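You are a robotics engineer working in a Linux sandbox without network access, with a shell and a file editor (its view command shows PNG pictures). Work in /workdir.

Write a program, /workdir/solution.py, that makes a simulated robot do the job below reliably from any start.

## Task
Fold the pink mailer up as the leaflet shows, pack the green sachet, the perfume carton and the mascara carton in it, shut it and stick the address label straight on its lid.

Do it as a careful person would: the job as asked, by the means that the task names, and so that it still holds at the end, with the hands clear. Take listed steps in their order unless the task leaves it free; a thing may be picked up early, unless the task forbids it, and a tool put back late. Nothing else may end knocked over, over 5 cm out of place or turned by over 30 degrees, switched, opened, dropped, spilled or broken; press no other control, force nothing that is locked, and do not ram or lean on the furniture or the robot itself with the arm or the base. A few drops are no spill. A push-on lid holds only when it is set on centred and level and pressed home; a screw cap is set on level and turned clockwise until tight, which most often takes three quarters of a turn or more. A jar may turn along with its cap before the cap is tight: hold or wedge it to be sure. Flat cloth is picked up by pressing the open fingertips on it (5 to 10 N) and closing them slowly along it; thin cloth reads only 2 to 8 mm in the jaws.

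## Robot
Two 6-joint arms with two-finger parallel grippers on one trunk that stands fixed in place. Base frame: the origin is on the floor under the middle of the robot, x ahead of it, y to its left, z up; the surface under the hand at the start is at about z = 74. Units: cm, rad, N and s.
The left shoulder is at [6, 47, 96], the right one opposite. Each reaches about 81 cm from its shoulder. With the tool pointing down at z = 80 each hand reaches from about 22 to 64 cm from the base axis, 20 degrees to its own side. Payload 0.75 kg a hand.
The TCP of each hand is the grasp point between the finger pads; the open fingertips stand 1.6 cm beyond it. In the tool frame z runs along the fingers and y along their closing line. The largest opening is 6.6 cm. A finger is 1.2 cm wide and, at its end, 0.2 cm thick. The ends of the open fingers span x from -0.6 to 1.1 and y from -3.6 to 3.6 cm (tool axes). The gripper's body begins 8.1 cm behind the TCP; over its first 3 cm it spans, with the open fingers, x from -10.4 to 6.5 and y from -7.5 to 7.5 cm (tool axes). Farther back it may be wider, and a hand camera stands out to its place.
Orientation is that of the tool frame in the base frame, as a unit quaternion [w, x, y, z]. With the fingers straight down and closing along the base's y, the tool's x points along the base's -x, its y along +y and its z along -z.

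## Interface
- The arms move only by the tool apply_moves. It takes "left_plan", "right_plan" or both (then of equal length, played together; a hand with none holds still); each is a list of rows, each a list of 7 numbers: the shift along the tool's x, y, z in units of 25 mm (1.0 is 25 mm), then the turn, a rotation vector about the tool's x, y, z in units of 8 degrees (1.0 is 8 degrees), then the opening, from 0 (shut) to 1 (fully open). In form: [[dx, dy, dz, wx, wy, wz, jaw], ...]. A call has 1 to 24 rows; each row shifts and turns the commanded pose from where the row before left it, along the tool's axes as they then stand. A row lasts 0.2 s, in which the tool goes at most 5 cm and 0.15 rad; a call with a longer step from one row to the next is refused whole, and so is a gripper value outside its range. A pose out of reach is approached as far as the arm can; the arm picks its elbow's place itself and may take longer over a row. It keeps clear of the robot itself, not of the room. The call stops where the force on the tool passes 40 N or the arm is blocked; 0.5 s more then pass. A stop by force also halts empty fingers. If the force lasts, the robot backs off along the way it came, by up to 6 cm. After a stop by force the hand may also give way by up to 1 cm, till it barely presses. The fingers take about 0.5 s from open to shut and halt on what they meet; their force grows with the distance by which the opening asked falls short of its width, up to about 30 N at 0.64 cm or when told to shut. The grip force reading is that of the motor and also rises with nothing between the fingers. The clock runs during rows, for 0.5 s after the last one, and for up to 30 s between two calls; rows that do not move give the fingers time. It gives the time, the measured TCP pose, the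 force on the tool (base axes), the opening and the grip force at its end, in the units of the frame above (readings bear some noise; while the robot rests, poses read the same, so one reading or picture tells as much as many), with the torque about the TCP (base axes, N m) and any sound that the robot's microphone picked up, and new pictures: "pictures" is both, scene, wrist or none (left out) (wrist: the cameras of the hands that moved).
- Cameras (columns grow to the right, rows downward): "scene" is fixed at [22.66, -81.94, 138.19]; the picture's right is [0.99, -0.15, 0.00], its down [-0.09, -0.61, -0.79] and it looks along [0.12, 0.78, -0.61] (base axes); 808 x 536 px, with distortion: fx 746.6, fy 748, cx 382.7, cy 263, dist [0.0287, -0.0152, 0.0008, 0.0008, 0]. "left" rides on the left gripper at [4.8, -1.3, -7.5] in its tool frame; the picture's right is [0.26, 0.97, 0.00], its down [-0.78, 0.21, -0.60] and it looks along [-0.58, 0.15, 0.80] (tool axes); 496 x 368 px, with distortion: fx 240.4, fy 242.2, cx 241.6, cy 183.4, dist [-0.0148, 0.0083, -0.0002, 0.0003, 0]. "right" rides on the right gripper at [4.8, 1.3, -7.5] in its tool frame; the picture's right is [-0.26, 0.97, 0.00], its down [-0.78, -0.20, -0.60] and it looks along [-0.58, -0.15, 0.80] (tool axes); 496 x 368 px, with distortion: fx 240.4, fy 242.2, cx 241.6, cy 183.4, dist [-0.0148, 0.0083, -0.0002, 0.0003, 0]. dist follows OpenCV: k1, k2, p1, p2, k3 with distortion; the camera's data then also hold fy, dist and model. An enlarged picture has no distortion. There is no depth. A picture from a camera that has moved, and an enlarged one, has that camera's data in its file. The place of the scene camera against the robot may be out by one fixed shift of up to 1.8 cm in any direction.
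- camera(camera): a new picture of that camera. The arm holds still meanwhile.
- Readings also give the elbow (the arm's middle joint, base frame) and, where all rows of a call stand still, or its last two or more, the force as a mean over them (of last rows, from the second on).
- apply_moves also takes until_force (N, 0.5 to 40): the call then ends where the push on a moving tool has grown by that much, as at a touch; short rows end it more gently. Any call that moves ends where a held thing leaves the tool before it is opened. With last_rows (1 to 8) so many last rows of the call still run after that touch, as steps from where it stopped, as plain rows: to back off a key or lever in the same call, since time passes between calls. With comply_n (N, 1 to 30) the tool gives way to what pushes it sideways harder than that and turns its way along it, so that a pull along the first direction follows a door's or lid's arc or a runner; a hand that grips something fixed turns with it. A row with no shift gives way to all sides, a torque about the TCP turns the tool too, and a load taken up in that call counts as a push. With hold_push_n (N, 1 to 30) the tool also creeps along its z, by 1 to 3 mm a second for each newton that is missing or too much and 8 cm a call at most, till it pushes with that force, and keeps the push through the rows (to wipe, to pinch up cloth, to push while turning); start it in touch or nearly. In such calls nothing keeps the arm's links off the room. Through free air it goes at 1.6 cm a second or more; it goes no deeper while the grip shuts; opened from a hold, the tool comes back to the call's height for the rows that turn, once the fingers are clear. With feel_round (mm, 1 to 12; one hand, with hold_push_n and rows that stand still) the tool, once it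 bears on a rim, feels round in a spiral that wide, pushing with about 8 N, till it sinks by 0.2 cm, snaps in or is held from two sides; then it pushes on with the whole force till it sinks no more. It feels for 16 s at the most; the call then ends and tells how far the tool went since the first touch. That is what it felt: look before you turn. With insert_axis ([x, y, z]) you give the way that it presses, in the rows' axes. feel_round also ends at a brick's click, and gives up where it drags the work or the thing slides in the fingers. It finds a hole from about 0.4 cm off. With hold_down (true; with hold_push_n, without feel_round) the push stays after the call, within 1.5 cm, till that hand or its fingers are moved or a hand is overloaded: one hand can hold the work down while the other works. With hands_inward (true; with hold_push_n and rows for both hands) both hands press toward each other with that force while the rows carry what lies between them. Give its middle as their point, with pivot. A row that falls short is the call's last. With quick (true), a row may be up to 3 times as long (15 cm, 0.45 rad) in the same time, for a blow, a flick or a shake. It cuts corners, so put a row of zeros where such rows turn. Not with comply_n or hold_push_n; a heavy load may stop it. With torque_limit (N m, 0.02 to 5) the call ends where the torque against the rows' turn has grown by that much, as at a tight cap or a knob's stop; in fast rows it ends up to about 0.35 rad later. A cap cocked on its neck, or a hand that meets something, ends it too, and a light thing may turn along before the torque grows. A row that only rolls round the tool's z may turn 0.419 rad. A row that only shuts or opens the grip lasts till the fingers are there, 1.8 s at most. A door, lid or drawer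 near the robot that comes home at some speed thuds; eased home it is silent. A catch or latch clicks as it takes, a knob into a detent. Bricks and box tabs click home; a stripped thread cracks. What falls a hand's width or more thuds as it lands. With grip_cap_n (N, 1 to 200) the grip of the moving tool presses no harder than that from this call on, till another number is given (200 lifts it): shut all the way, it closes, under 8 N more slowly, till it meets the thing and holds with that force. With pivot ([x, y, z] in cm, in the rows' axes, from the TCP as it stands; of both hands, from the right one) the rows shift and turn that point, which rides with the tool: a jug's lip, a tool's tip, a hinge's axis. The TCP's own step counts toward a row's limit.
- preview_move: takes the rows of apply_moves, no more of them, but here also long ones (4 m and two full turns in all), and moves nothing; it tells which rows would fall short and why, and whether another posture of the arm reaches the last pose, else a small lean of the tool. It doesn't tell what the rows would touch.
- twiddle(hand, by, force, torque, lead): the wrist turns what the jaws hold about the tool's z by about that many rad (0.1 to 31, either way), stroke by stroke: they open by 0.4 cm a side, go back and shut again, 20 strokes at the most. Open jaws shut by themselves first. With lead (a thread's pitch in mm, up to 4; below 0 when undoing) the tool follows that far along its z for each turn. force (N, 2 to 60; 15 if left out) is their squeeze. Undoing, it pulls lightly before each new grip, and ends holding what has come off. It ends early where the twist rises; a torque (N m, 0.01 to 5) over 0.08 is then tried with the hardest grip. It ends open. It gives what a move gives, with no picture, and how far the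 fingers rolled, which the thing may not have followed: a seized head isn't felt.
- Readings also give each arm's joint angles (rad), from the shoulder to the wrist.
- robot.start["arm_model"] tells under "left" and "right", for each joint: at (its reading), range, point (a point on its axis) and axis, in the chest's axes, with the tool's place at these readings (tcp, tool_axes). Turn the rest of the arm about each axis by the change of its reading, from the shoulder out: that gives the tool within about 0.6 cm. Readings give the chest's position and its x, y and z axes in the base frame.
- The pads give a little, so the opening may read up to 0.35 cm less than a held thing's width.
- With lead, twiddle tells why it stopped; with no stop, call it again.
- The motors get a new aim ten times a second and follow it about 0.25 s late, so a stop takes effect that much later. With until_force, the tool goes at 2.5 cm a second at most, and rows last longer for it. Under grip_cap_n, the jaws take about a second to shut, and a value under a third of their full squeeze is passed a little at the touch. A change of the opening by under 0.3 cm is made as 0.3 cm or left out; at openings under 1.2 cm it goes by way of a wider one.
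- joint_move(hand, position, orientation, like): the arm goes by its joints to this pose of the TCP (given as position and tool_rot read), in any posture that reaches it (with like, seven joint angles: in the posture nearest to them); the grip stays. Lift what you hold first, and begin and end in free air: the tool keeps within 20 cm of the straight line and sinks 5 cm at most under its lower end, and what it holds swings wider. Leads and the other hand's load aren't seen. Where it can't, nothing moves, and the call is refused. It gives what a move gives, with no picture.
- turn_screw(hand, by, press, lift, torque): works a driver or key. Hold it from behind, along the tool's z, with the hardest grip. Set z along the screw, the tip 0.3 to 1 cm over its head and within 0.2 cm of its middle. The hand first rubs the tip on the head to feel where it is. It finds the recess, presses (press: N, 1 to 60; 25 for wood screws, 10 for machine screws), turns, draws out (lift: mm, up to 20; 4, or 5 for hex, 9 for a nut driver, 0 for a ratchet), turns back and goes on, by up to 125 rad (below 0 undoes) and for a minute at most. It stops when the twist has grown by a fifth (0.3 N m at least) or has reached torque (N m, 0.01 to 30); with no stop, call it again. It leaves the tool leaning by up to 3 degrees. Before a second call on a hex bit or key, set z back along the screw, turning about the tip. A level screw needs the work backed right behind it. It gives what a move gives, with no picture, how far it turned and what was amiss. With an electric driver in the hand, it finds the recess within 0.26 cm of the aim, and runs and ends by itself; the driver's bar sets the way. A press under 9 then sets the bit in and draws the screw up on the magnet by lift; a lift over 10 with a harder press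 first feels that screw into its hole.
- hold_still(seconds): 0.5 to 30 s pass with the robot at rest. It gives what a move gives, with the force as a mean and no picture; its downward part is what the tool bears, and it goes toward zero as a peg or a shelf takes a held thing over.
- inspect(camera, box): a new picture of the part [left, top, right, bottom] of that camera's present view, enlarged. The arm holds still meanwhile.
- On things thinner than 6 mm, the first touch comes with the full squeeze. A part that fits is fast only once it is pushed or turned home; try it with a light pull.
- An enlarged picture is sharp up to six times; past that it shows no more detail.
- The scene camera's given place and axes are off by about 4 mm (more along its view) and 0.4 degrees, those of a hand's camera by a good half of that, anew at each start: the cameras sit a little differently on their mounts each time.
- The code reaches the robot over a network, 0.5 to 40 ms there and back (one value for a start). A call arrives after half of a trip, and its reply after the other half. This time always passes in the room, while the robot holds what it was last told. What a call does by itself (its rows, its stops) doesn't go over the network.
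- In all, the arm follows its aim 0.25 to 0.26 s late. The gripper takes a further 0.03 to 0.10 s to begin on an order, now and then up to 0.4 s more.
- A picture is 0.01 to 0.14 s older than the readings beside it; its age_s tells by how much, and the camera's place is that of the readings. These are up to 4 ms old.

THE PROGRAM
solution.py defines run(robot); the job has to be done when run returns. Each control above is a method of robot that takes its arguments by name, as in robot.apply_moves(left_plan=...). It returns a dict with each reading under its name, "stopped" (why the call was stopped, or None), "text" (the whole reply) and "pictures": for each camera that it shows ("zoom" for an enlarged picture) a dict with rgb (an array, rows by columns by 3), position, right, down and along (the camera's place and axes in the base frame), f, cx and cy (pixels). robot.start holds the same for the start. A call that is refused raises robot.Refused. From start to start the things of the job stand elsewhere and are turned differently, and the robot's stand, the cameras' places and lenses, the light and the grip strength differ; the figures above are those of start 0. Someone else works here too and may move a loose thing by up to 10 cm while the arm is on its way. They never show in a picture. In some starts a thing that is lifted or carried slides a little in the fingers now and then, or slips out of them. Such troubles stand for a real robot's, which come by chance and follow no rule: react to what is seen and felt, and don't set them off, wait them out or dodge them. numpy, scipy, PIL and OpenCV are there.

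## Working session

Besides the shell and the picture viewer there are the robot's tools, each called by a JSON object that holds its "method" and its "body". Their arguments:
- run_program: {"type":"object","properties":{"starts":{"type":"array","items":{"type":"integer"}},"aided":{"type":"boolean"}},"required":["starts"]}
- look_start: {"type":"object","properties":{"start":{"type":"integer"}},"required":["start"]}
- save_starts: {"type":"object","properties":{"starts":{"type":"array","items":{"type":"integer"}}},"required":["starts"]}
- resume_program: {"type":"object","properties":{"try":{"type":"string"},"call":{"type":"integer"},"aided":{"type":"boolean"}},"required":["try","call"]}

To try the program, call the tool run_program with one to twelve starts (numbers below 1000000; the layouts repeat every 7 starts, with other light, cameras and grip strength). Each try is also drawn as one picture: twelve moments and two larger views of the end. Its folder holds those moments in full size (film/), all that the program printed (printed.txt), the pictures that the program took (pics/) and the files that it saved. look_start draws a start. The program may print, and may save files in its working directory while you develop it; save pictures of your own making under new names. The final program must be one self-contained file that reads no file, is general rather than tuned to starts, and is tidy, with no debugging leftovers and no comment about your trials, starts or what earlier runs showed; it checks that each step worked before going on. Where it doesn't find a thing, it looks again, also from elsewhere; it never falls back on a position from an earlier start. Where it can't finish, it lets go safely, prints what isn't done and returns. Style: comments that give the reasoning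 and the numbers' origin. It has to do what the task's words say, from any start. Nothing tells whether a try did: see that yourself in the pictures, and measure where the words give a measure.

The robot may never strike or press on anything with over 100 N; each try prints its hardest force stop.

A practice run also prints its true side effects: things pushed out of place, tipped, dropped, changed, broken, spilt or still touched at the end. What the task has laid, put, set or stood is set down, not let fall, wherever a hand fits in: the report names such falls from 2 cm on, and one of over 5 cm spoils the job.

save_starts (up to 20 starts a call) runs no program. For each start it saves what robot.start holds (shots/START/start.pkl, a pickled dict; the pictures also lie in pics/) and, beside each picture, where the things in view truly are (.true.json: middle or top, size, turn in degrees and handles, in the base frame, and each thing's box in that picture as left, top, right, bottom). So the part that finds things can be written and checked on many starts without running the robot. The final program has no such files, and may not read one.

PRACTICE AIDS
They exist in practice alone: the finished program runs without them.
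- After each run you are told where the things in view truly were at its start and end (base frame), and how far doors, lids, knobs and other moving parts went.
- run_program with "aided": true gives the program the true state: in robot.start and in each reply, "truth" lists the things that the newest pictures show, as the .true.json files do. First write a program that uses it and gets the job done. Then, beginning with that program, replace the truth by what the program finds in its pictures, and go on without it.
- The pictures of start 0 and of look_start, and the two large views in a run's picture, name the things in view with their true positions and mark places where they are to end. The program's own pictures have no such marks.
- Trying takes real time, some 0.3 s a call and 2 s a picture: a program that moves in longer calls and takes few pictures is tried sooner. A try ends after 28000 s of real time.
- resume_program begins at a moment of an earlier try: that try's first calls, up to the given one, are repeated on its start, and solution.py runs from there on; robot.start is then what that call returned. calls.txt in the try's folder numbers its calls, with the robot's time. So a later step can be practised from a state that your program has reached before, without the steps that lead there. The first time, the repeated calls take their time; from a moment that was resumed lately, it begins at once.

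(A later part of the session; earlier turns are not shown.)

```bash
cd /workdir/dev; cat p7_shut.py p8_goods.py p9_job.py
```

```text
SHUTTING_PLACE = vec(35, 3, rad(-8))


def flap_way(rig, hand, folds, angle, jaw, beyond=0.0, step=1.5):
    p, R = locate({**folds, "flap": angle}, "flap", 23.9 + beyond, 2.5 + 0.3 * beyond)
    return rig.at(hand, p, R @ tool(162, 90, 90), jaw, push=(0, 0, -3 * (jaw == 0)), step=step)


def grip_flap(rig, hand):
    at = partial(flap_way, rig, hand, rig.folds(hand), rig.folds(hand)["flap"])
    rig.plan({hand: [rig.at(hand, (3, 15, 24), (90, 30, 0), 1), at(1, 6, 4), at(1, step=2)],
              OTHER[hand]: [rig.at(OTHER[hand], (-2, 20, 16), (90, 50, 180), 1)]})
    rig.play()
    rig.plan({hand: [at(0.4), at(0)]})
    rig.pause(2)
    rig.look()
    check_pinch(rig, hand, 1, "the tuck flap")


def crease_flap(rig, hand):
    at = partial(flap_way, rig, hand, rig.folds(hand))
    rig.plan({hand: [at(angle, 0) for angle in (15, 30, 50, 70, 88, 105) if angle > rig.folds(hand)["flap"]]})
    rig.expect(hand, flap=105)
    rig.play(chunk=7)
    rig.call("hold_still", seconds=3)
    rig.plan({hand: [at(85, 0), at(58, 0), at(58, 0.5)]})
    rig.pause(1)
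    rig.plan({hand: [at(58, 0.5, 6.5, 2), rig.at(hand, (-2, 19, 22), (90, 45, 90), 1), rig.at(hand, (6, 20, 18), (90, 55, 180), 1)]})
    rig.expect(hand, flap=56)
    rig.look()


def wing_way(rig, hand, folds, angle, width, clear=0.0, force=0.0, step=1.2):
    p, R = locate({**folds, "wing": angle}, "wing", 17.6, 8.18 + 3.8, HALF + clear)
    lean = locate(folds, "lid", 0, 0)[1] @ tool(ramp(angle, (60, 130), (125, 112)), 90, 270)
    return rig.at(hand, p, lean, width / (2 * HALF_OPEN), 1, force * R[:, 2], step)


def squeeze_wing(rig, hand):
    folds = rig.folds(hand)
    at, start = partial(wing_way, rig, hand, folds), folds["wing"]
    first = at(start, 6.2, 2.2, step=3)
    rig.plan({hand: [first._replace(tip=first.tip - 7 * first.R[:, 2], step=4), first]})
    rig.play()
    angles = [start] + [angle for angle in (25, 45, 65, 90, 110, 130, 150) if angle > start]
    rig.plan({hand: [at(angle, ramp(angle, (100, 150), (6.2, 4)), force=2) for angle in angles]})
    rig.expect(hand, wing=150)
    rig.play(chunk=4)
    rig.plan({hand: [at(172, 0.8)._replace(jaw=0, push=-3 * UP)]})
    rig.pause(2)
    rig.expect(hand, wing=172)
    rig.look()
    check_pinch(rig, hand, 2, "the lid's wing")


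def crease_lid(rig):
    folds = rig.folds("left")

    def held(hand, angle):
        return wing_way(rig, hand, {**folds, "lid": angle}, 172, 0.8)._replace(jaw=0, push=-4 * UP)

    rig.plan({hand: [held(hand, angle) for angle in (12, 24, 40, 56) if angle > folds["lid"]] for hand in HANDS})
    rig.expect("left", lid=56)
    rig.play(chunk=5)
    rig.call("hold_still", seconds=6)
    folds["lid"] = 33
    start = rig.belief.x[:3].copy()
    for t in np.linspace(0.25, 1, 4):
        rig.expect_pose(start + (SHUTTING_PLACE - start) * t)
        rig.plan({hand: [held(hand, ramp(t, (0, 1), (56, 33)))._replace(step=2)] for hand in HANDS})
    rig.expect("left", lid=33)
    rig.play()
    for angle, width in ((150, 4), (120, 5.5), (90, 6.2)):
        rig.plan({hand: [wing_way(rig, hand, folds, angle, width)] for hand in HANDS})
        for hand in HANDS:
            rig.expect(hand, wing=angle)
        rig.play()
    rig.plan({hand: [rig.way[hand]._replace(tip=rig.way[hand].tip - 7 * rig.way[hand].R[:, 2], step=2)] for hand in HANDS})
    for hand in HANDS:
        rig.expect(hand, lid=27, wing=103)


def crease_top(rig):
    grip_flap(rig, "left")
    squeeze_wing(rig, "right")
    crease_flap(rig, "left")
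    squeeze_wing(rig, "left")
    crease_lid(rig)


def shut_lid(rig, hand):
    folds, other = rig.folds(hand), OTHER[hand]

    def corner(lid, flap, clear=0.0, back=0.0, down=0.0, step=1.0):
        """One fingertip on the lid, the other on the flap."""
        a = locate({**folds, "lid": lid, "flap": flap}, "flap", 22.8 + 3.4, -1, HALF)[0]
        b = locate({**folds, "lid": lid}, "lid", 22.8 - 3, -1, HALF)[0]
        lean = ry(-np.arctan2(*(b - a)[[2, 0]])) @ tool(90, 20 + 3 * clear, 0)
        return rig.at(hand, b - clear * lean[:, 2], lean, norm(b - a) / (2 * HALF_OPEN), 1, (back, 0, -down), step)

    def on_lid(lid, lean, width, down=0.0, clear=0.0, step=1.0):
        b = locate({**folds, "lid": lid}, "lid", 22.8 - 3, -1, HALF)[0]
        return rig.at(hand, b + clear * UP, ry(-rad(lean)) @ tool(90, 20, 0), width / (2 * HALF_OPEN), 1, (0, 0, -down), step)

    def stop(clear, force=0.0, v=0.0, step=3.0):
        return rig.at(other, (6.1 + clear, v + 2, 4 + 0.4 * v), (110, 62, 0), 0, push=(-force, 0, 0), step=step)

    rig.plan({other: [rig.at(other, (3, 19, 17), (90, 45, 0), 0), stop(2, v=12), stop(2), stop(0.2, step=1)],
              hand: [rig.at(hand, (-2, 14, 22), (90, 20, 0), 1)] + [corner(folds["lid"], folds["flap"], clear, step=3) for clear in (4, 0.5)]})
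    rig.play()
    for lid, flap, back, down in ((42, 70, 0, 2), (48, 85, 2, 3), (52, 100, 5, 4), (55, 115, 7, 4), (62, 118, 7, 4), (70, 118, 7, 4)):
        rig.plan({hand: [corner(lid, flap, 0, back, down)], other: [stop(0.2, 0.7 * back)]})
        rig.expect(hand, lid=lid, flap=flap)
        rig.play()
    rig.plan({hand: [on_lid(71, 15, 5.5, 4)], other: [stop(0.2)]})
    rig.expect(hand, flap=100)
    rig.play()
    for lid, down in ((80, 5), (88, 6), (92, 8)):
        rig.plan({hand: [on_lid(lid, 5, 6.6, down)]})
        rig.expect(hand, lid=lid, flap=90)
        rig.play()
    rig.call("hold_still", seconds=6)
    rig.plan({hand: [on_lid(90, 5, 6.6, 0, clear) for clear in (0, 2, 8)], other: [stop(2), stop(2, v=12)]})


def search(rig, hand, find, what):
    """Look down on the table on this hand's side from several places, until find(views) gives something."""
    for x, y, z in ((38, 42, 22), (46, 45, 24), (31, 45, 24), (38, 28, 26), (40, 56, 24)):
        rig.plan({hand: [rig.at(hand, (x, y, z), (90, -12, 0), 1, frame=(TABLE * UP, np.eye(3)))]})
        found = find(rig.glance())
        if found is not None:
            return found
    raise Blocked(f"the {what} is not to be seen")


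SACHET_HEIGHT, SACHET_BITE = 8.0, 1.5
CARTON_TILT = 13
GOODS_GRIP = 14     # N: firm for a few grams, and gentle on a thin carton


def bite_of(size):
    return SACHET_BITE if size[2] > 2 else max(size[2] - 0.45, 0.4)


def pick_up(rig, good):
    """Pinch a good across its width from above and lift it; gives its shape.

    Someone may move it meanwhile, so it is seen again from every height, last with the fingers beside it."""
    def find(views):
        return locate_good([views["right"], views["scene"]], good)

    def at(up, gap, step):
        lean = (90, 0, 0) if sight.size[2] > 2 else (-90, CARTON_TILT, 180)
        return rig.at("right", (0, 0, up), lean, min(gap / (2 * HALF_OPEN), 1), step=step, frame=(sight.top, rz(sight.yaw)))

    sight, stage = search(rig, "right", find, good.name), 0
    for _ in range(10):
        goal = (at(8, 6.6, 4), at(1.2, 6.6, 2), at(-bite_of(sight.size), sight.size[0] + 3, 0.8))[stage]
        rig.plan({"right": [goal]})
        before, sight = sight, find(rig.glance())
        if sight is None and stage == 0:
            raise Blocked(f"lost sight of the {good.name}")
        sight = sight or before
        still = norm(sight.top - before.top) < 0.7 and abs(np.sin(sight.yaw - before.yaw)) < 0.2
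        arrived = rig.pose("right")[0][2] < goal.tip[2] + 0.6
        if stage == 2 and still and arrived:
            break
        if stage == 2:
            rig.plan({"right": rise(rig, "right", 3)})
        stage = 2 if stage == 1 and still else 1
    else:
        raise Blocked(f"could not get the fingers round the {good.name}")
    rig.plan({"right": [goal._replace(jaw=0)]})
    rig.pause(5)
    rig.play(grip_cap_n=GOODS_GRIP)
    # The pads give by up to 0.35 cm, and the sachet's sealed rim is 0.3 cm thick.
    if not max(sight.size[0] - 0.6, 0.1) < rig.width("right") < sight.size[0] + 0.5:
        raise Blocked(f"the {good.name} is not squarely in the fingers")
    rig.plan({"right": [goal._replace(tip=vec(*goal.tip[:2], z), jaw=0, step=step) for z, step in ((goal.tip[2] + 2.5, 1), (TABLE + 15, 2.5))]})
    rig.play(carrying=True)
    return sight.size


def lay_sachet(rig):
    foot = vec(-0.7, -6.6, 2 * HALF)

    def at(angle, tilt, width, up=0.0, back=0.0, step=1.0):
        """The lower finger bears the sachet's upper end, which has sunk by this angle."""
        lean = tool(88, tilt, 270)
        end = foot + rx(-rad(angle)) @ vec(0, 0.3, SACHET_HEIGHT) + vec(0, back, up + 0.3 * np.sin(rad(angle)))
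        tip = end + ramp(angle, (40, 75), (SACHET_BITE, 1.2)) * lean[:, 2]
        return rig.at("right", tip, lean, width / (2 * HALF_OPEN), -1, step=step)

    def held(tilt, *place):
        return at(tilt, tilt, 0.6, *place)._replace(jaw=0)

    rig.plan({"right": [held(10, 8.5, 19, 3.5)]})
    rig.look(carrying=True)
    rig.plan({"right": [held(10, 8.5, 8, 3.5), held(20, 8.5, 2.5, 3), held(33, 2, 0.5, 2), held(33)]})
    rig.pause(1)
    rig.play(carrying=True)
    rig.plan({"right": [at(36, 33, 2.4)]})
    rig.pause(2)
    rig.plan({"right": [at(50, 28, 4), at(62, 22, 5), at(70, 17, 5.5), at(76, 15, 5.5), at(76, 15, 5.5, -0.2, 1.9, 0.4)]})
    rig.pause(2)
    rig.play(grip_cap_n=200)
    rig.plan({"right": [at(76, 10, 4.5, 2, 1.2), at(76, 10, 4.5, 10, 1.2, 2.5)]})


def lay_flat(rig, size, v, azimuth, under):
    def at(up, gap=0.0, down=0.0, step=1.0, out=0.0):
        place = 0.4 - 0.1 * out, v + out, 2 * HALF + under + size[2] - bite_of(size) + up
        return rig.at("right", place, (azimuth, CARTON_TILT, 180), min(gap / (2 * HALF_OPEN), 1), push=(0, 0, -down), step=step)

    rig.plan({"right": [at(10, step=3.5, out=15)]})
    rig.look(carrying=True)
    rig.plan({"right": [at(8.5, step=3.5), at(1.5, step=2), at(0, down=2, step=0.6)]})
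    rig.pause(1)
    rig.play(carrying=True)
    rig.plan({"right": [at(0, size[0] + 0.9)]})
    rig.pause(2)
    rig.plan({"right": [at(2, size[0] + 0.9), at(11, size[0] + 0.9, step=3)]})
    rig.play(grip_cap_n=200)


BERTHS = {SACHET.name: (-2, 0, 0), PERFUME.name: (3.1, 0, 0), MASCARA.name: (-3, 30, 0.6)}


def pack(rig, good):
    size = pick_up(rig, good)
    for _ in range(2):
        try:
            return lay_sachet(rig) if size[2] > 2 else lay_flat(rig, size, *BERTHS[good.name])
        except Blocked:
            if rig.jaw["right"] > 0 or rig.width("right") < 0.1:
                raise
            rig.plan({"right": rise(rig, "right", max(TABLE + 15 - rig.way["right"].tip[2], 1))})
            rig.play(carrying=True)
    rig.plan({"right": [rig.at("right", (0, 17, z), (90, 0, 0), 0, step=step) for z, step in ((15, 3), (0.6, 1))]})
    rig.play(until_force=6)
    raise Blocked(f"the {good.name} would not go in and was set down beside the box")


def is_packed(rig, good):
    """Whether the hand's camera, from over the box, sees a good patch of the good's colour on its floor."""
    for place, lean in (((-0.5, 6, 13), (90, 0, 0)), ((-1.5, 0, 14), (20, 13, 180))):
        rig.plan({"right": [rig.at("right", (-2, 16, 15), lean, 1), rig.at("right", place, lean, 1)]})
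        view = rig.glance()["right"]
        origin, axes = rig.frame()
        floor = origin + np.array(list(product(np.arange(-5, 5.1, 0.25), np.arange(-7.5, 7.6, 0.25), [1.2]))) @ axes.T
        pixel = view.project(floor)[0]
        seen = (view.sample(pixel[None], good_evidence(view, good).astype(np.float32))[0] > 0.5) & view.inside(pixel)
        if seen.sum() * 0.25 ** 2 > 3:
            return True
    return False


def pack_good(rig, good):
    for _ in range(4):
        try:
            pack(rig, good)
        except Blocked as stop:
            print(f"trouble with the {good.name}: {stop}")
            withdraw(rig, blocked=True)
        packed = is_packed(rig, good)
        withdraw(rig)
        if packed:
            return
    raise Unfinished(f"packing the {good.name}")


LABEL_BITE = 1.3
LABEL_PLACE = (0.1, -1.8)


def label_lean(slope):
    return ry(rad(slope)) @ tool(54, 90, 90)


def holds_label(rig):
    """Paper reads as no opening at all, but it raises the motor's force by a third over that of empty jaws."""
    return rig.last["left_gripper_force"] > 1.14 * rig.empty_grip


def take_label(rig):
    def find(views):
        return locate_label(views["left"], rig.fingers)

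    x, y, yaw = search(rig, "left", find, "address label")
    rig.plan({"left": [rig.at("left", (1, 3, FEEDER_TOP + 10), (90, -8, 0), 1, frame=(vec(x, y, TABLE), rz(yaw)))]})
    closer = find(rig.glance())
    x, y, yaw = (x, y, yaw) if closer is None else closer
    frame = vec(x, y, TABLE) - rz(yaw)[:, 0] * LABEL_LENGTH / 2, rz(yaw)

    def at(along, up, slope, width, step=1.5):
        return rig.at("left", (along, 0, FEEDER_TOP + up), label_lean(slope), width / (2 * HALF_OPEN), step=step, frame=frame)

    rig.plan({"left": [at(-0.5, 8, 42, 5, 4), at(-0.5, 0.1, 42, 5, 2)]})
    rig.play()
    rig.plan({"left": [at(LABEL_BITE, 0.1, 42, 5)]})
    rig.play()
    rig.plan({"left": [at(LABEL_BITE, 0.4, 42, width) for width in (3.5, 2, 1, 0)]})
    rig.pause(3)
    rig.play()
    if not holds_label(rig):
        raise Blocked("the fingers missed the label")
    rig.plan({"left": [at(along, up, slope, 0, 1) for along, up, slope in ((2, 2, 45), (3.5, 4.5, 50), (5, 7.5, 55), (5, 11, 45))]})
    rig.play(carrying=True)
    if not holds_label(rig):
        raise Blocked("the label stayed on the feeder")


def stick_label(rig):
    u, v = LABEL_PLACE
    far = u + LABEL_LENGTH / 2

    def held(ahead, up, width=0.0, back=0.0, step=1.0):
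        lean = label_lean(45)
        return rig.at("left", vec(far - ahead, v, LID_TOP + up) - back * lean[:, 2], lean, width / (2 * HALF_OPEN), step=step)

    def dab(strip, across, up, force=0.0, step=1.5):
        place = far - (strip + 0.5) * LABEL_LENGTH / 3, across - v, LID_TOP + up
        return rig.at("right", place, (100, 35, 90), 0, push=(0, 0, -force), step=step)

    take_label(rig)
    rig.plan({"left": [held(4.7, 11, step=3), held(4.7, 8.5, step=2)]})
    rig.look(carrying=True)
    rig.plan({"left": [held(4.7, 6.8), held(4.7, 5.4), held(5.7, 4), held(6.4, 2.5)], "right": [dab(-0.1, 14, 8, step=4)]})
    rig.play()
    rig.plan({"right": [dab(-0.1, 3, 6, step=4), dab(-0.1, 0, 1.5), dab(-0.1, 0, 0, 7, 0.5)]})
    rig.pause(2)
    rig.play()
    rig.plan({"left": [held(6.4, 2.7, 1.4)]})
    rig.pause(3)
    rig.plan({"left": [held(ahead, up, 1.4, step=0.6) for ahead, up in ((7.8, 2.3), (9.5, 2), (10.5, 3))]})
    rig.play(chunk=4)
    rig.plan({"left": [held(6, 5, 1.4, 12, 3)]})
    for strip, across in product((0, 1, 2), (-1.7, 1.7)):
        rig.plan({"right": rise(rig, "right", 1.2)[:1] + [dab(strip, across, 1.2, step=2), dab(strip, across, 0, 7, 0.6)]})
        rig.pause(2)
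    rig.plan({"right": [dab(2, 1.7, 2), dab(2, 3, 9, step=3)]})
    rig.play()


def label_on_lid(rig):
    """The label's u, v and turn on the lid as the parked hands' cameras see it, or None."""
    views = [view for view in rig.views().values() if view.hand]
    maps = [(np.where(view.pink, -1, 1) * (view.tone.max(2) > 0.5)).astype(np.float32) for view in views]
    origin, axes = rig.frame()
    start = vec(*(origin + axes @ (*LABEL_PLACE, 0))[:2], rig.belief.x[2])
    share, pose = fit_label(views, maps, LID_TOP, rectangle(-5, 5, 5), start)
    return vec(*((vec(*pose[:2], TABLE) - origin) @ axes)[:2], deg(pose[2] - start[2])) if share > 0.3 else None


def fold_at_least(rig, hand, **least):
    folds = rig.folds(hand)
    return all(folds[name.replace("_", " ")] >= angle for name, angle in least.items())


def place_blank(rig):
    calibrate(rig)
    withdraw(rig)
    achieve(rig, "squaring the blank up", partial(stands_at, rig, BENCH, 1), partial(square_up, goal=BENCH), tries=5)


def raise_walls(rig):
    achieve(rig, "creasing the front wall", partial(fold_at_least, rig, "left", front=2.5), crease_front)
    achieve(rig, "the back wall", partial(fold_at_least, rig, "left", back=60), crease_wing, raise_back)
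    achieve(rig, "the front wall", partial(fold_at_least, rig, "left", front=60), raise_front)


def tuck_ears(rig):
    for hand in HANDS:
        done = partial(fold_at_least, rig, hand, front_ear=EAR_IN, back_ear=EAR_IN)
        achieve(rig, f"the {hand} ears", done, partial(fold_ears, hand=hand))
    achieve(rig, "setting the walls upright", partial(fold_at_least, rig, "left", front=81, back=78), partial(straighten, hand="right"))


def lock_wall(rig, hand):
    clicks = rig.clicks
    achieve(rig, f"the {hand} side wall", lambda: rig.clicks >= clicks + 2 and fold_at_least(rig, hand, outer=82),
            partial(fold_side, hand=hand), tries=5)
    rig.settle(hand, outer=89.6, top=82, inner=97.3, front_ear=89.5, back_ear=89.5)


def shut(rig):
    def creased():
        return all(fold_at_least(rig, hand, wing=85, flap=40, lid=12) for hand in HANDS)

    achieve(rig, "creasing the lid, its wings and its flap", creased, crease_top)
    achieve(rig, "shutting the lid", partial(fold_at_least, rig, "left", lid=82), partial(shut_lid, hand="left"))


def label(rig):
    achieve(rig, "sticking the label", lambda: label_on_lid(rig) is not None, stick_label)
    print("the label lies at u, v = %.1f, %.1f cm on the lid, turned by %.0f degrees" % tuple(label_on_lid(rig)))


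JOB = [("square the blank up", place_blank), ("raise the front and back walls", raise_walls), ("fold the ears in", tuck_ears),
       *((f"lock the {hand} side wall", partial(lock_wall, hand=hand)) for hand in ("right", "left")),
       *((f"pack the {good.name}", partial(pack_good, good=good)) for good in (SACHET, PERFUME, MASCARA)),
       ("shut the mailer", shut), ("stick the label on", label)]


def run(robot):
    rig = Rig(robot)
    for number, (name, step) in enumerate(JOB):
        try:
            step(rig)
        except (Unfinished, Blocked) as trouble:
            print("gave up on", trouble)
            print("not done:", "; ".join(name for name, _ in JOB[number:]))
            if isinstance(trouble, Blocked):
                with suppress(Unfinished):
                    withdraw(rig, blocked=True)
            return
        print("done:", name)
```

```bash
cd /workdir/dev; cat x1.py; cat ../runs/064_start103/log.txt | cut -c1-260 | tail -120
```

```text
VAR=int(os.getcwd().split('start')[-1])
def probe_front(rig,k):
    lean,spot,force=[((95,44,90),(4.5,-.5),15),((95,44,90),(4.5,.7),15),((95,44,90),(4.5,-.5),11)][k]
    E=FRONT_EDGE._replace(v=4.5 if k==1 else 3)
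    rig.plan({"left": [over_edge(rig,'left',E)], "right": [rig.at("right", (*spot,3), lean, 0)]}); rig.look()
    global brace
    b=brace; brace=lambda rig,hand,against,f=15: b(rig,hand,against,force)
    log('VARIANT',k)
    try:
        hold(rig,'right',spot,lean); pry(rig,'left',E,{'front':12})
    except Blocked as e: print('variant',k,str(e)[:50])
    let_go(rig,'left',E,{'front':12}); brace=b
def experiment(rig):
    rig.plan({"left": [rig.at("left", (-6, 6, 10), FRONT_EDGE.lean(0), 1)], "right": [rig.at("right", (4.5, 9, 6), (95,44,90), 0)]})
    for k in range(3): probe_front(rig,(k+VAR)%3)
    withdraw(rig)
    for hand in HANDS:
        crease_side(rig,hand); withdraw(rig)
    for hand in HANDS:
        lean=(80,40,90)
        rig.plan({hand: [rig.at(hand, (4, 14, 14), (70, 20, 40), 1)], OTHER[hand]: [rig.at(OTHER[hand], (8, 5, 12), lean, 0)]})
        lift_edge(rig, hand, WING_EDGE, {"wing": 45}, (17, 3), lean, 0.9); withdraw(rig)
        break
JOB=JOB[:1]+[('experiment',experiment)]
1 3 calibrate<place_blank l -3.8 13.3 15.8 F 1 -1 2 w6.6/0; r 10.3 9.1 16.1 F -2 4 1 w6.6/0;  | 36.6 3.9 -32.6
2 6 calibrate<place_blank l -3.2 12.2 14.0 F 7 1 -4 w6.6/0; r 9.6 8.0 13.8 F 3 -4 -4 w6.6/0;  | 36.6 3.9 -32.6
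3 12 calibrate<place_blank l -5.8 12.9 15.1 F 8 -1 -1 w6.6/0; r 9.0 10.9 14.8 F 2 -9 -1 w6.6/0;  | 36.6 3.9 -32.6
4 13 calibrate<place_blank  | 36.6 3.9 -32.6
5 14 calibrate<place_blank l -5.8 12.9 15.1 F 7 -1 -2 w0.0/26;  | 36.6 3.9 -32.6
6 16 park<withdraw l -2.2 22.9 17.1 F -8 -0 -2 w6.6/0; r -1.8 22.7 17.3 F -0 -7 0 w6.6/0;  | 36.6 3.9 -32.6
   LOOK 0.3s pose err -0.1 0.1 0.2 |  | unseen []
== mark job0 call 6 t 16.5
7 22 park<withdraw l 4.1 13.6 0.1 F 8 -2 9 w0.0/26; r -3.6 11.2 0.1 F -8 0 15 w0.0/25;  | 36.4 3.2 -19.7
8 28 park<withdraw l -1.0 20.6 15.7 F 2 -2 -4 w4.1/0; r -1.0 20.7 15.6 F 3 -1 -2 w4.1/0;  | 38.1 1.3 -1.6
9 29 park<withdraw l -2.2 23.1 17.0 F 4 -3 -0 w6.6/0; r -2.3 23.1 17.0 F 6 -4 -2 w6.6/0;  | 38.1 1.3 -1.6
   LOOK 0.3s pose err -0.2 0.0 0.2 |  | unseen []
== mark job0 call 9 t 29.3
== mark done square the blank up call 9 t 29.3
>> done: square the blank up 9 29
10 34 probe_front<experiment l -9.7 4.3 4.4 F 1 -3 3 w6.6/0; r 4.5 0.5 2.9 F -5 6 3 w0.0/26;  | 38.1 1.3 -1.6
   LOOK 0.2s pose err -0.1 0.0 0.2 |  | unseen []
VARIANT 1
11 36 pry<probe_front l -9.8 4.7 0.3 F -3 3 8 w6.6/0; r 4.3 0.6 0.1 F -0 1 18 w0.0/26;  | 38.1 1.3 -1.6
12 37 pry<probe_front l -8.4 4.9 0.3 F -16 10 8 w6.6/0; r 4.4 0.7 0.1 F 5 -0 16 w0.0/26;  | 38.2 1.3 -1.9
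  !! ['stopped in row 4 (right hand): the force on the tool passed its limit at 40 N (the readings are from after the stop); the commanded pose is now the measured one']
13 38 pry<probe_front l -8.1 4.8 0.8 F 2 -2 1 w6.6/0; r 4.6 0.6 0.2 F 1 -1 -0 w0.0/26; F=1 | 38.6 1.3 -2.5
>> variant 1 stopped in row 4 (right hand): the force on the to
14 40 probe_front<experiment l -10.3 3.4 4.2 F -2 8 2 w6.6/0; r 4.1 -0.3 2.5 F -1 1 -2 w0.0/26;  | 38.2 0.9 -2.5
   LOOK 0.4s pose err -0.1 0.0 0.3 |  | unseen []
VARIANT 2
15 43 pry<probe_front l -10.2 3.2 0.3 F -7 12 16 w6.6/0; r 4.1 -0.1 0.2 F -3 3 14 w0.0/26;  | 38.2 0.9 -2.5
16 44 pry<probe_front l -8.9 3.2 0.3 F -17 11 17 w6.6/0; r 4.0 -0.1 0.2 F 7 -1 14 w0.0/26;  | 38.1 0.9 -2.3
17 46 pry<probe_front l -8.3 3.5 0.9 F -12 -1 -6 w6.6/1; r 4.1 0.0 0.1 F 5 2 14 w0.0/26; F=6 | 38.3 0.9 -2.8
18 48 probe_front<experiment l -10.7 2.9 4.1 F -1 -0 -4 w6.6/0; r 4.2 -0.2 2.8 F 5 -4 -5 w0.0/26; F=1 | 38.3 0.8 -3.1
   LOOK 0.3s pose err -0.1 0.1 0.2 |  | unseen []
VARIANT 0
19 51 pry<probe_front l -10.5 2.9 0.2 F -3 3 13 w6.6/0; r 4.3 -0.2 0.2 F -4 4 20 w0.0/26;  | 38.4 1.0 -3.0
20 52 pry<probe_front l -9.2 3.0 0.3 F -15 6 16 w6.6/0; r 4.2 -0.2 0.2 F 1 4 21 w0.0/26;  | 38.4 1.0 -3.0
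21 53 pry<probe_front l -7.9 3.5 0.9 F -11 -0 -5 w6.6/0; r 4.5 -0.1 0.2 F 5 2 18 w0.0/25; F=6 | 38.7 1.0 -4.1
22 59 park<withdraw l -2.3 23.3 16.6 F -1 -0 -4 w6.6/0; r -0.8 20.6 15.8 F -0 -0 -5 w4.1/0;  | 38.7 0.9 -4.2
23 61 park<withdraw r -2.2 23.3 17.2 F 5 -4 -1 w6.6/0;  | 38.7 0.9 -4.2
   LOOK 0.4s pose err -0.2 0.1 0.2 | F -0/6? | unseen []
== mark job1 call 23 t 60.6
24 65 lift_edge<crease_side l -0.4 20.3 4.2 F 1 -2 2 w6.6/0; r -1.0 3.0 3.1 F 1 -1 3 w0.0/26; F=0 | 38.7 0.9 -4.1
   LOOK 0.2s pose err -0.1 0.1 0.2 |  | unseen []
25 68 pry<lift_edge l -0.6 20.4 0.1 F -4 5 9 w6.6/1; r -1.2 3.1 0.3 F -3 2 20 w0.0/25;  | 38.7 0.9 -4.1
26 69 pry<lift_edge l -0.7 19.0 0.1 F -9 17 10 w6.6/0; r -1.2 3.1 0.2 F -2 11 21 w0.0/26;  | 38.7 1.0 -4.2
27 71 pry<lift_edge l -0.4 18.5 2.6 F 6 9 2 w6.6/1; r -1.1 3.2 0.2 F -2 13 22 w0.0/26; Lt=10 Li=12 | 38.8 0.8 -4.7
28 73 pry<lift_edge l -0.7 15.3 5.9 F -2 5 -1 w6.6/0; r -1.1 3.2 0.2 F -2 8 20 w0.0/26; Lo=9 Lt=16 Li=37 | 38.8 0.8 -4.6
29 75 pry<lift_edge l -0.7 11.7 6.8 F -4 7 1 w6.6/0; r -1.2 3.2 0.2 F 0 3 19 w0.0/26; Lo=42 Lt=8 Li=20 | 38.8 0.8 -4.7
30 78 lift_edge<crease_side l -0.3 19.4 8.4 F -1 0 -4 w6.6/0; r -1.2 3.2 2.6 F 0 0 -4 w0.0/26; Lo=16 Lt=3 Li=15 | 38.6 0.6 -4.7
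   LOOK 0.7s pose err -0.2 0.1 0.2 |  | unseen ['Lt', 'Li']
31 84 park<withdraw l -2.2 23.2 16.8 F 1 -0 -3 w6.6/0; r -2.0 22.9 17.3 F 1 -0 -3 w6.6/0;  | 38.6 0.6 -4.7
   LOOK 0.5s pose err -0.2 0.1 0.2 |  | unseen ['Lt', 'Li']
== mark job1 call 31 t 83.5
32 88 lift_edge<crease_side l -1.5 2.6 2.4 F -1 -0 3 w0.0/26; r -0.5 20.5 4.9 F 1 -1 2 w6.6/0;  | 38.6 0.6 -4.7
   LOOK 0.5s pose err -0.2 0.1 0.2 |  | unseen ['Lt', 'Li']
33 91 pry<lift_edge l -1.6 2.6 0.2 F -0 2 24 w0.0/26; r -0.6 20.6 0.1 F -4 4 2 w6.6/0;  | 38.6 0.6 -4.6
34 92 pry<lift_edge l -1.5 2.6 0.2 F 1 5 22 w0.0/26; r -0.5 19.0 0.3 F -5 18 4 w6.6/0;  | 38.6 0.6 -4.6
35 94 pry<lift_edge l -1.5 2.7 0.3 F -0 8 21 w0.0/26; r -1.2 15.9 3.8 F 5 -5 -3 w6.6/0;  | 38.7 0.6 -4.3
36 96 pry<lift_edge l -1.4 2.6 0.2 F -4 7 22 w0.0/26; r -0.8 14.9 6.6 F -1 0 -3 w6.6/0;  | 38.7 0.6 -4.2
37 99 pry<lift_edge l -1.5 2.6 0.2 F -1 2 22 w0.0/27; r -0.7 11.2 7.6 F -4 5 2 w6.6/0;  | 38.7 0.6 -4.2
38 102 lift_edge<crease_side l -1.8 3.1 2.0 F 1 -0 -4 w0.0/26; r -0.2 19.3 9.1 F -0 -1 -4 w6.6/0;  | 38.6 0.9 -4.4
   LOOK 0.9s pose err -0.2 0.1 0.1 |  | unseen ['Lt', 'Li', 'Rt', 'Ri']
39 105 pry<lift_edge l -1.4 2.8 0.2 F -2 1 21 w0.0/25; r -0.2 20.4 0.4 F -2 3 2 w6.6/0;  | 38.6 0.9 -4.4
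40 106 pry<lift_edge l -1.4 2.8 0.2 F -1 8 20 w0.0/25; r -1.0 17.0 0.9 F -3 4 2 w6.6/0;  | 38.6 0.9 -4.4
>> prying the inner panel again: the right finger rode over the edge
41 109 lift_edge<crease_side l -1.6 3.1 2.2 F 1 -2 -4 w0.0/26; r -0.2 19.3 9.3 F -0 -1 -4 w6.6/0;  | 38.6 1.0 -4.5
   LOOK 1.0s pose err -0.2 0.1 0.1 |  | unseen ['Lt', 'Li', 'Rt', 'Ri']
42 113 pry<lift_edge l -1.3 2.9 0.2 F -2 2 27 w0.0/26; r -0.4 20.4 0.2 F -2 3 2 w6.6/0;  | 38.6 1.0 -4.5
43 114 pry<lift_edge l -1.3 2.9 0.2 F -0 7 24 w0.0/26; r -0.7 19.0 0.3 F -6 18 5 w6.6/0;  | 38.6 1.0 -4.5
44 116 pry<lift_edge l -1.3 2.9 0.2 F -3 11 22 w0.0/26; r -1.1 16.1 3.8 F 4 -4 -3 w6.6/0;  | 38.6 1.0 -4.3
45 118 pry<lift_edge l -1.3 2.8 0.2 F -3 7 23 w0.0/26; r -0.8 14.6 6.7 F -2 2 -0 w6.6/0;  | 38.6 0.9 -4.3
46 120 pry<lift_edge l -1.3 2.8 0.2 F -1 3 23 w0.0/25; r -0.7 11.3 7.6 F -4 4 1 w6.6/0;  | 38.6 0.9 -4.3
47 123 lift_edge<crease_side l -1.5 3.1 2.3 F 3 -4 -4 w0.0/26; r -0.2 19.4 9.3 F 1 -1 -3 w6.6/0;  | 38.5 1.2 -4.4
   LOOK 0.9s pose err -0.2 0.1 0.1 |  | unseen ['Lt', 'Li', 'Rt', 'Ri']
48 127 pry<lift_edge l -1.3 2.9 0.2 F -4 4 25 w0.0/26; r -0.3 20.5 0.2 F -4 5 3 w6.6/0;  | 38.5 1.1 -4.3
49 128 pry<lift_edge l -1.3 2.8 0.2 F -5 12 25 w0.0/26; r -1.1 17.2 1.0 F -3 5 2 w6.6/0;  | 38.5 1.1 -4.3
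50 130 pry<lift_edge l -1.3 2.6 0.2 F 0 6 22 w0.0/26; r -1.1 16.0 3.8 F 4 -5 -2 w6.6/0;  | 38.5 0.9 -4.1
51 132 pry<lift_edge l -1.3 2.6 0.2 F 2 2 22 w0.0/26; r -0.9 15.1 6.4 F 5 -5 -4 w6.6/0;  | 38.5 0.9 -4.1
52 134 pry<lift_edge l -1.2 2.7 0.2 F 2 1 20 w0.0/25; r -0.7 11.2 7.6 F -4 5 0 w6.6/0;  | 38.5 0.9 -4.1
53 135 pry<lift_edge r -0.7 11.2 7.5 F -4 4 1 w6.6/0;  | 38.5 0.9 -4.1
54 138 lift_edge<crease_side l -1.7 3.2 2.2 F 1 -2 -4 w0.0/26; r -0.0 19.4 9.2 F -1 1 -4 w6.6/0;  | 38.3 1.1 -4.4
   LOOK 1.0s pose err -0.2 0.1 0.2 |  | unseen ['Lt', 'Li', 'Rt', 'Ri']
55 142 pry<lift_edge l -1.4 3.0 0.2 F 0 2 25 w0.0/26; r -0.3 20.5 0.2 F -2 4 2 w6.6/0;  | 38.3 1.1 -4.3
56 143 pry<lift_edge l -1.4 2.9 0.3 F 1 8 25 w0.0/26; r -0.5 19.1 0.2 F -5 18 6 w6.6/0;  | 38.3 1.1 -4.4
57 145 pry<lift_edge l -1.4 2.9 0.2 F -4 12 24 w0.0/26; r -1.1 16.0 3.8 F 4 -5 -4 w6.6/0;  | 38.3 1.1 -4.3
58 147 pry<lift_edge l -1.3 2.8 0.3 F -0 6 22 w0.0/26; r -0.7 14.5 6.9 F -3 4 -0 w6.6/0;  | 38.3 1.0 -4.2
59 149 pry<lift_edge l -1.4 2.8 0.2 F -3 7 22 w0.0/26; r -0.6 11.3 7.7 F -3 4 1 w6.6/0;  | 38.3 1.0 -4.2
60 152 lift_edge<crease_side l -1.6 3.1 2.3 F 4 -3 -3 w0.0/26; r -0.1 19.3 9.3 F -0 -0 -3 w6.6/0;  | 38.1 1.1 -4.4
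   LOOK 0.9s pose err -0.2 0.1 0.2 |  | unseen ['Lt', 'Li', 'Rt', 'Ri']
61 156 pry<lift_edge l -1.5 3.1 0.2 F -3 6 25 w0.0/26; r -0.3 20.5 0.4 F -3 5 2 w6.6/0;  | 38.1 1.1 -4.4
62 157 pry<lift_edge l -1.5 2.8 0.2 F -0 9 23 w0.0/26; r -1.0 17.0 0.9 F -3 4 2 w6.6/0;  | 38.2 0.9 -4.2
>> prying the inner panel again: the right finger rode over the edge
63 160 lift_edge<crease_side l -1.9 3.2 2.0 F -1 1 -3 w0.0/26; r -0.1 19.1 9.3 F 0 -1 -3 w6.6/0;  | 38.1 1.1 -4.4
   LOOK 0.9s pose err -0.2 0.1 0.2 | Lt 6/3 | unseen ['Lt', 'Li', 'Rt', 'Ri']
64 163 pry<lift_edge l -1.5 2.9 0.2 F -1 3 25 w0.0/26; r -0.2 20.4 0.4 F -3 4 2 w6.6/0;  | 38.1 1.1 -4.3
65 164 pry<lift_edge l -1.5 2.6 0.3 F -0 7 21 w0.0/26; r -1.0 17.0 0.9 F -4 5 2 w6.6/0;  | 38.1 0.9 -4.1
>> prying the inner panel again: the right finger rode over the edge
>> gave up on the inner panel would not lift at 65
```

```bash
cd /workdir/dev; cat ../runs/064_start104/log.txt | cut -c1-230 | tail -62
```

```text
31 79 pry<lift_edge l -0.5 15.8 5.7 F 6 0 -2 w6.6/1; r -1.1 3.0 0.2 F -4 9 21 w0.0/0; Lo=9 Lt=19 Li=27 | 39.1 0.9 -3.3
32 81 pry<lift_edge l -0.3 11.9 6.7 F -4 6 2 w6.6/0; r -1.1 3.0 0.2 F -1 4 22 w0.0/0; Lo=41 Lt=14 Li=16 | 39.1 0.9 -3.3
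33 82 pry<lift_edge l -0.4 11.9 6.6 F -6 7 2 w6.6/0;  | 39.1 0.9 -3.3
34 85 lift_edge<crease_side l 0.0 19.6 8.4 F 0 -1 -4 w6.6/0; r -1.3 3.2 2.4 F 3 -3 -4 w0.0/0; Lo=16 Lt=7 Li=11 | 39.1 0.8 -3.1
   LOOK 0.7s pose err 0.1 -0.2 -0.3 |  | unseen ['Lt', 'Li']
35 90 park<withdraw l -2.1 23.3 16.7 F -1 -0 -5 w6.6/0; r -2.1 23.2 17.2 F 1 -1 -3 w6.6/0;  | 39.1 0.8 -3.1
   LOOK 0.6s pose err 0.0 -0.2 -0.3 | Lt 12/7 Li 6/11 | unseen ['Lt', 'Li']
== mark job1 call 35 t 90.0
36 95 lift_edge<crease_side l -1.1 3.1 2.3 F 1 0 2 w0.0/23; r -0.0 20.5 4.5 F 1 -1 3 w6.6/0;  | 39.1 0.8 -3.2
   LOOK 0.6s pose err 0.1 -0.2 -0.3 | Lt 12/7 | unseen ['Lt', 'Li']
37 98 pry<lift_edge l -1.2 3.0 0.3 F -4 3 24 w0.0/22; r -0.3 20.5 0.1 F -3 3 7 w6.6/0;  | 39.1 0.7 -3.2
38 99 pry<lift_edge l -1.1 3.0 0.2 F -5 13 28 w0.0/23; r -0.5 19.2 0.0 F -7 18 5 w6.6/0;  | 39.1 0.6 -3.3
39 101 pry<lift_edge l -1.1 3.0 0.2 F -0 10 27 w0.0/23; r -0.1 18.6 3.0 F 5 9 2 w6.6/0; Rt=12 Ri=14 | 39.2 0.7 -2.6
40 103 pry<lift_edge l -1.1 3.0 0.2 F -4 9 29 w0.0/23; r -0.1 15.2 7.1 F -2 5 2 w6.6/0; Ri=61 | 39.2 0.7 -2.6
41 105 pry<lift_edge l -1.1 3.0 0.2 F -2 5 26 w0.0/23; r -0.2 11.6 7.3 F -4 7 2 w6.6/0; Ro=1 Rt=10 Ri=95 | 39.2 0.7 -2.7
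42 108 lift_edge<crease_side l -1.3 3.4 1.9 F 2 -3 -4 w0.0/23; r -0.1 19.5 9.0 F -1 1 -4 w6.6/0; Ro=0 Rt=0 Ri=46 | 39.2 0.8 -2.7
   LOOK 0.9s pose err 0.1 -0.2 -0.3 | Lt 13/7 Rt 13/0 Ri 34/46 | unseen ['Lt', 'Li', 'Rt', 'Ri']
43 114 park<withdraw l -2.0 23.4 16.7 F 1 -1 -3 w6.6/0; r -2.1 23.3 17.1 F 0 0 -3 w6.6/0;  | 39.2 0.8 -2.7
   LOOK 0.9s pose err 0.0 -0.3 -0.3 | Lt 14/7 Li 4/10 Rt 14/0 Ri 34/46 | unseen ['Lt', 'Li', 'Rt', 'Ri']
== mark job1 call 43 t 113.6
44 119 lift_edge<experiment l 17.5 12.0 3.7 F -11 9 1 w6.6/0; r 16.8 3.2 2.7 F -10 8 2 w0.0/26;  | 39.2 0.8 -2.7
   LOOK 0.8s pose err 0.3 -0.2 -0.3 | Lt 16/7 Li 5/10 Rt 22/0? Ri 30/46? | unseen ['Lt', 'Li', 'Rt', 'Ri']
45 122 pry<lift_edge l 17.5 11.9 0.1 F -15 9 17 w6.6/0; r 16.9 3.2 0.1 F -8 5 20 w0.0/26;  | 39.3 0.9 -2.7
46 123 pry<lift_edge l 17.6 10.5 0.2 F -11 19 15 w6.6/1; r 16.9 3.1 0.1 F 0 6 17 w0.0/26;  | 39.3 1.1 -2.6
47 125 pry<lift_edge l 17.6 10.5 0.7 F 13 6 -3 w6.6/1; r 16.9 3.1 0.1 F -3 8 18 w0.0/26; Lw=5 | 39.4 1.1 -2.8
48 126 pry<lift_edge l 17.7 10.2 1.7 F 15 1 -2 w6.6/0; r 17.0 3.1 0.1 F 5 3 17 w0.0/26; Lw=16 | 39.4 1.2 -3.2
49 129 lift_edge<experiment l 17.4 11.9 4.7 F 0 1 -3 w6.6/0; r 16.6 3.3 2.2 F 12 -7 -5 w0.0/26; Lw=7 | 39.2 1.1 -3.5
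   LOOK 0.9s pose err 0.3 -0.2 -0.2 | Lt 16/7 Li 5/10 Rt 26/0? Ri 29/46? | unseen ['Lt', 'Li', 'Rt', 'Ri']
50 132 pry<lift_edge l 17.2 11.8 0.1 F -12 6 16 w6.6/1; r 16.8 3.4 0.0 F -8 7 21 w0.0/26;  | 39.3 1.2 -3.4
51 133 pry<lift_edge l 17.3 10.4 0.1 F -3 12 11 w6.6/0; r 16.9 3.2 0.2 F -5 10 19 w0.0/26;  | 39.4 1.3 -3.3
52 136 pry<lift_edge l 17.5 10.1 1.2 F 15 -1 -2 w6.6/0; r 16.9 3.2 0.2 F -7 9 19 w0.0/26; Lw=18 | 39.4 1.4 -3.7
53 136 pry<lift_edge l 17.6 10.1 1.4 F 14 1 -2 w6.6/1; r 16.9 3.3 0.1 F -8 11 20 w0.0/26;  | 39.5 1.4 -3.9
54 139 lift_edge<experiment l 17.3 12.0 4.7 F 1 0 -3 w6.6/0; r 16.6 3.3 2.2 F 11 -7 -5 w0.0/26; Lw=7 | 39.3 1.4 -4.0
   LOOK 0.9s pose err 0.3 -0.2 -0.2 | Lt 14/7 Li 5/10 Rt 19/0? Ri 30/46? | unseen ['Lt', 'Li', 'Rt', 'Ri']
55 142 pry<lift_edge l 17.3 11.8 0.1 F -15 8 18 w6.6/1; r 16.9 3.2 0.1 F 1 1 19 w0.0/25;  | 39.4 1.4 -3.8
56 143 pry<lift_edge l 17.3 10.3 0.1 F -6 14 10 w6.6/1; r 16.9 3.1 0.2 F -5 11 18 w0.0/26;  | 39.5 1.6 -4.0
57 145 pry<lift_edge l 17.5 10.1 1.3 F 15 0 -1 w6.6/1; r 17.0 3.2 0.1 F -3 8 18 w0.0/26; Lw=18 | 39.5 1.6 -4.4
58 146 pry<lift_edge l 17.5 10.1 1.3 F -4 11 -1 w6.6/0; r 16.9 3.1 0.1 F -3 8 19 w0.0/26; Lw=20 | 39.5 1.6 -4.4
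59 148 lift_edge<experiment l 17.4 11.9 4.8 F 2 -1 -4 w6.6/0; r 16.5 3.2 2.2 F 11 -7 -6 w0.0/26; Lw=6 | 39.4 1.6 -4.6
   LOOK 1.0s pose err 0.3 -0.2 -0.2 | Lt 13/7 Li 6/10 Rt 18/0? Ri 32/46? | unseen ['Lt', 'Li', 'Rt', 'Ri']
60 152 pry<lift_edge l 17.2 12.0 0.1 F -17 10 18 w6.6/1; r 16.7 3.2 0.1 F -2 3 19 w0.0/25;  | 39.5 1.7 -4.5
61 153 pry<lift_edge l 17.3 10.6 0.1 F -16 21 13 w6.6/1; r 16.8 3.0 0.2 F -6 10 18 w0.0/26;  | 39.6 1.9 -4.5
62 155 pry<lift_edge l 17.5 10.3 1.2 F 14 2 -1 w6.6/1; r 16.8 3.1 0.2 F 1 6 18 w0.0/26; Lw=17 | 39.7 2.1 -5.1
63 156 pry<lift_edge l 17.7 10.1 1.5 F -5 12 0 w6.6/1; r 16.9 3.1 0.2 F 2 5 19 w0.0/26; Lw=21 | 39.7 2.1 -5.5
64 158 lift_edge<experiment l 17.4 11.9 4.7 F 2 0 -3 w6.6/0; r 16.5 3.1 2.2 F 9 -6 -4 w0.0/26; Lw=6 | 39.5 2.1 -5.7
   LOOK 0.9s pose err 0.3 -0.2 -0.4 | Lt 13/7 Ro -3/0? Rt 20/0? Ri 33/46? | unseen ['Lt', 'Li', 'Rt', 'Ri']
65 161 pry<lift_edge l 17.2 11.9 0.0 F -14 7 15 w6.6/1; r 16.8 3.4 0.0 F -7 6 21 w0.0/25;  | 39.5 2.1 -5.7
66 162 pry<lift_edge l 17.3 10.5 0.3 F 3 8 14 w6.6/1; r 16.8 3.2 0.0 F 2 5 19 w0.0/25;  | 39.6 2.3 -5.7
67 165 pry<lift_edge l 17.8 10.0 1.5 F 15 2 -3 w6.6/0; r 16.9 3.3 0.1 F -6 10 20 w0.0/26; Lw=19 | 39.8 2.5 -7.0
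68 165 pry<lift_edge l 17.8 9.9 2.0 F -10 15 4 w6.6/1; r 16.9 3.3 0.1 F -3 8 19 w0.0/26; Lw=25 | 39.8 2.5 -7.0
69 168 lift_edge<experiment l 17.4 11.9 4.5 F 0 -1 -4 w6.6/0; r 16.6 3.3 2.2 F 10 -8 -5 w0.0/26; Lw=8 | 39.6 2.5 -7.3
   LOOK 1.0s pose err 0.3 -0.3 -0.2 | Lt 13/7 Ro -6/0? Rt 21/0? Ri 35/46? | unseen ['Lt', 'Li', 'Rt', 'Ri']
70 171 pry<lift_edge l 17.5 11.8 0.1 F 7 -3 10 w6.6/1; r 16.8 3.3 0.2 F 0 1 20 w0.0/26;  | 39.6 2.5 -7.3
71 172 pry<lift_edge l 17.5 10.2 0.4 F 4 7 10 w6.6/1; r 16.8 3.4 0.1 F 2 7 18 w0.0/26;  | 39.6 2.5 -7.3
72 174 pry<lift_edge l 17.6 9.6 2.1 F -15 17 5 w6.6/0; r 16.8 3.4 0.1 F -5 10 21 w0.0/26; Lw=28 | 39.7 2.6 -7.8
73 177 lift_edge<experiment l 17.5 11.9 4.8 F 4 -2 -4 w6.6/0; r 16.7 3.3 2.3 F 10 -7 -4 w0.0/26; Lw=10 | 39.6 2.6 -7.9
   LOOK 1.0s pose err 0.3 -0.3 -0.2 | Lt 12/7 Li 7/10 Ro -6/0? Rt 25/0? Ri 36/46? | unseen ['Lt', 'Li', 'Rt', 'Ri']
74 180 pry<lift_edge l 17.4 12.0 0.1 F 4 -2 13 w6.6/0; r 16.9 3.3 0.2 F -5 4 21 w0.0/26;  | 39.6 2.6 -7.8
75 181 pry<lift_edge l 17.5 10.4 0.4 F 3 9 14 w6.6/1; r 16.9 3.2 0.2 F -4 8 21 w0.0/26;  | 39.6 2.7 -7.9
76 183 pry<lift_edge l 17.6 9.7 2.0 F -15 18 5 w6.6/1; r 16.8 3.3 0.1 F -1 7 19 w0.0/26; Lw=28 | 39.7 2.8 -8.4
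77 184 pry<lift_edge l 17.7 9.6 2.0 F -14 17 4 w6.6/1; r 16.9 3.3 0.1 F 1 5 19 w0.0/26;  | 39.7 2.8 -8.5
>> gave up on the wing panel would not lift at 77
```

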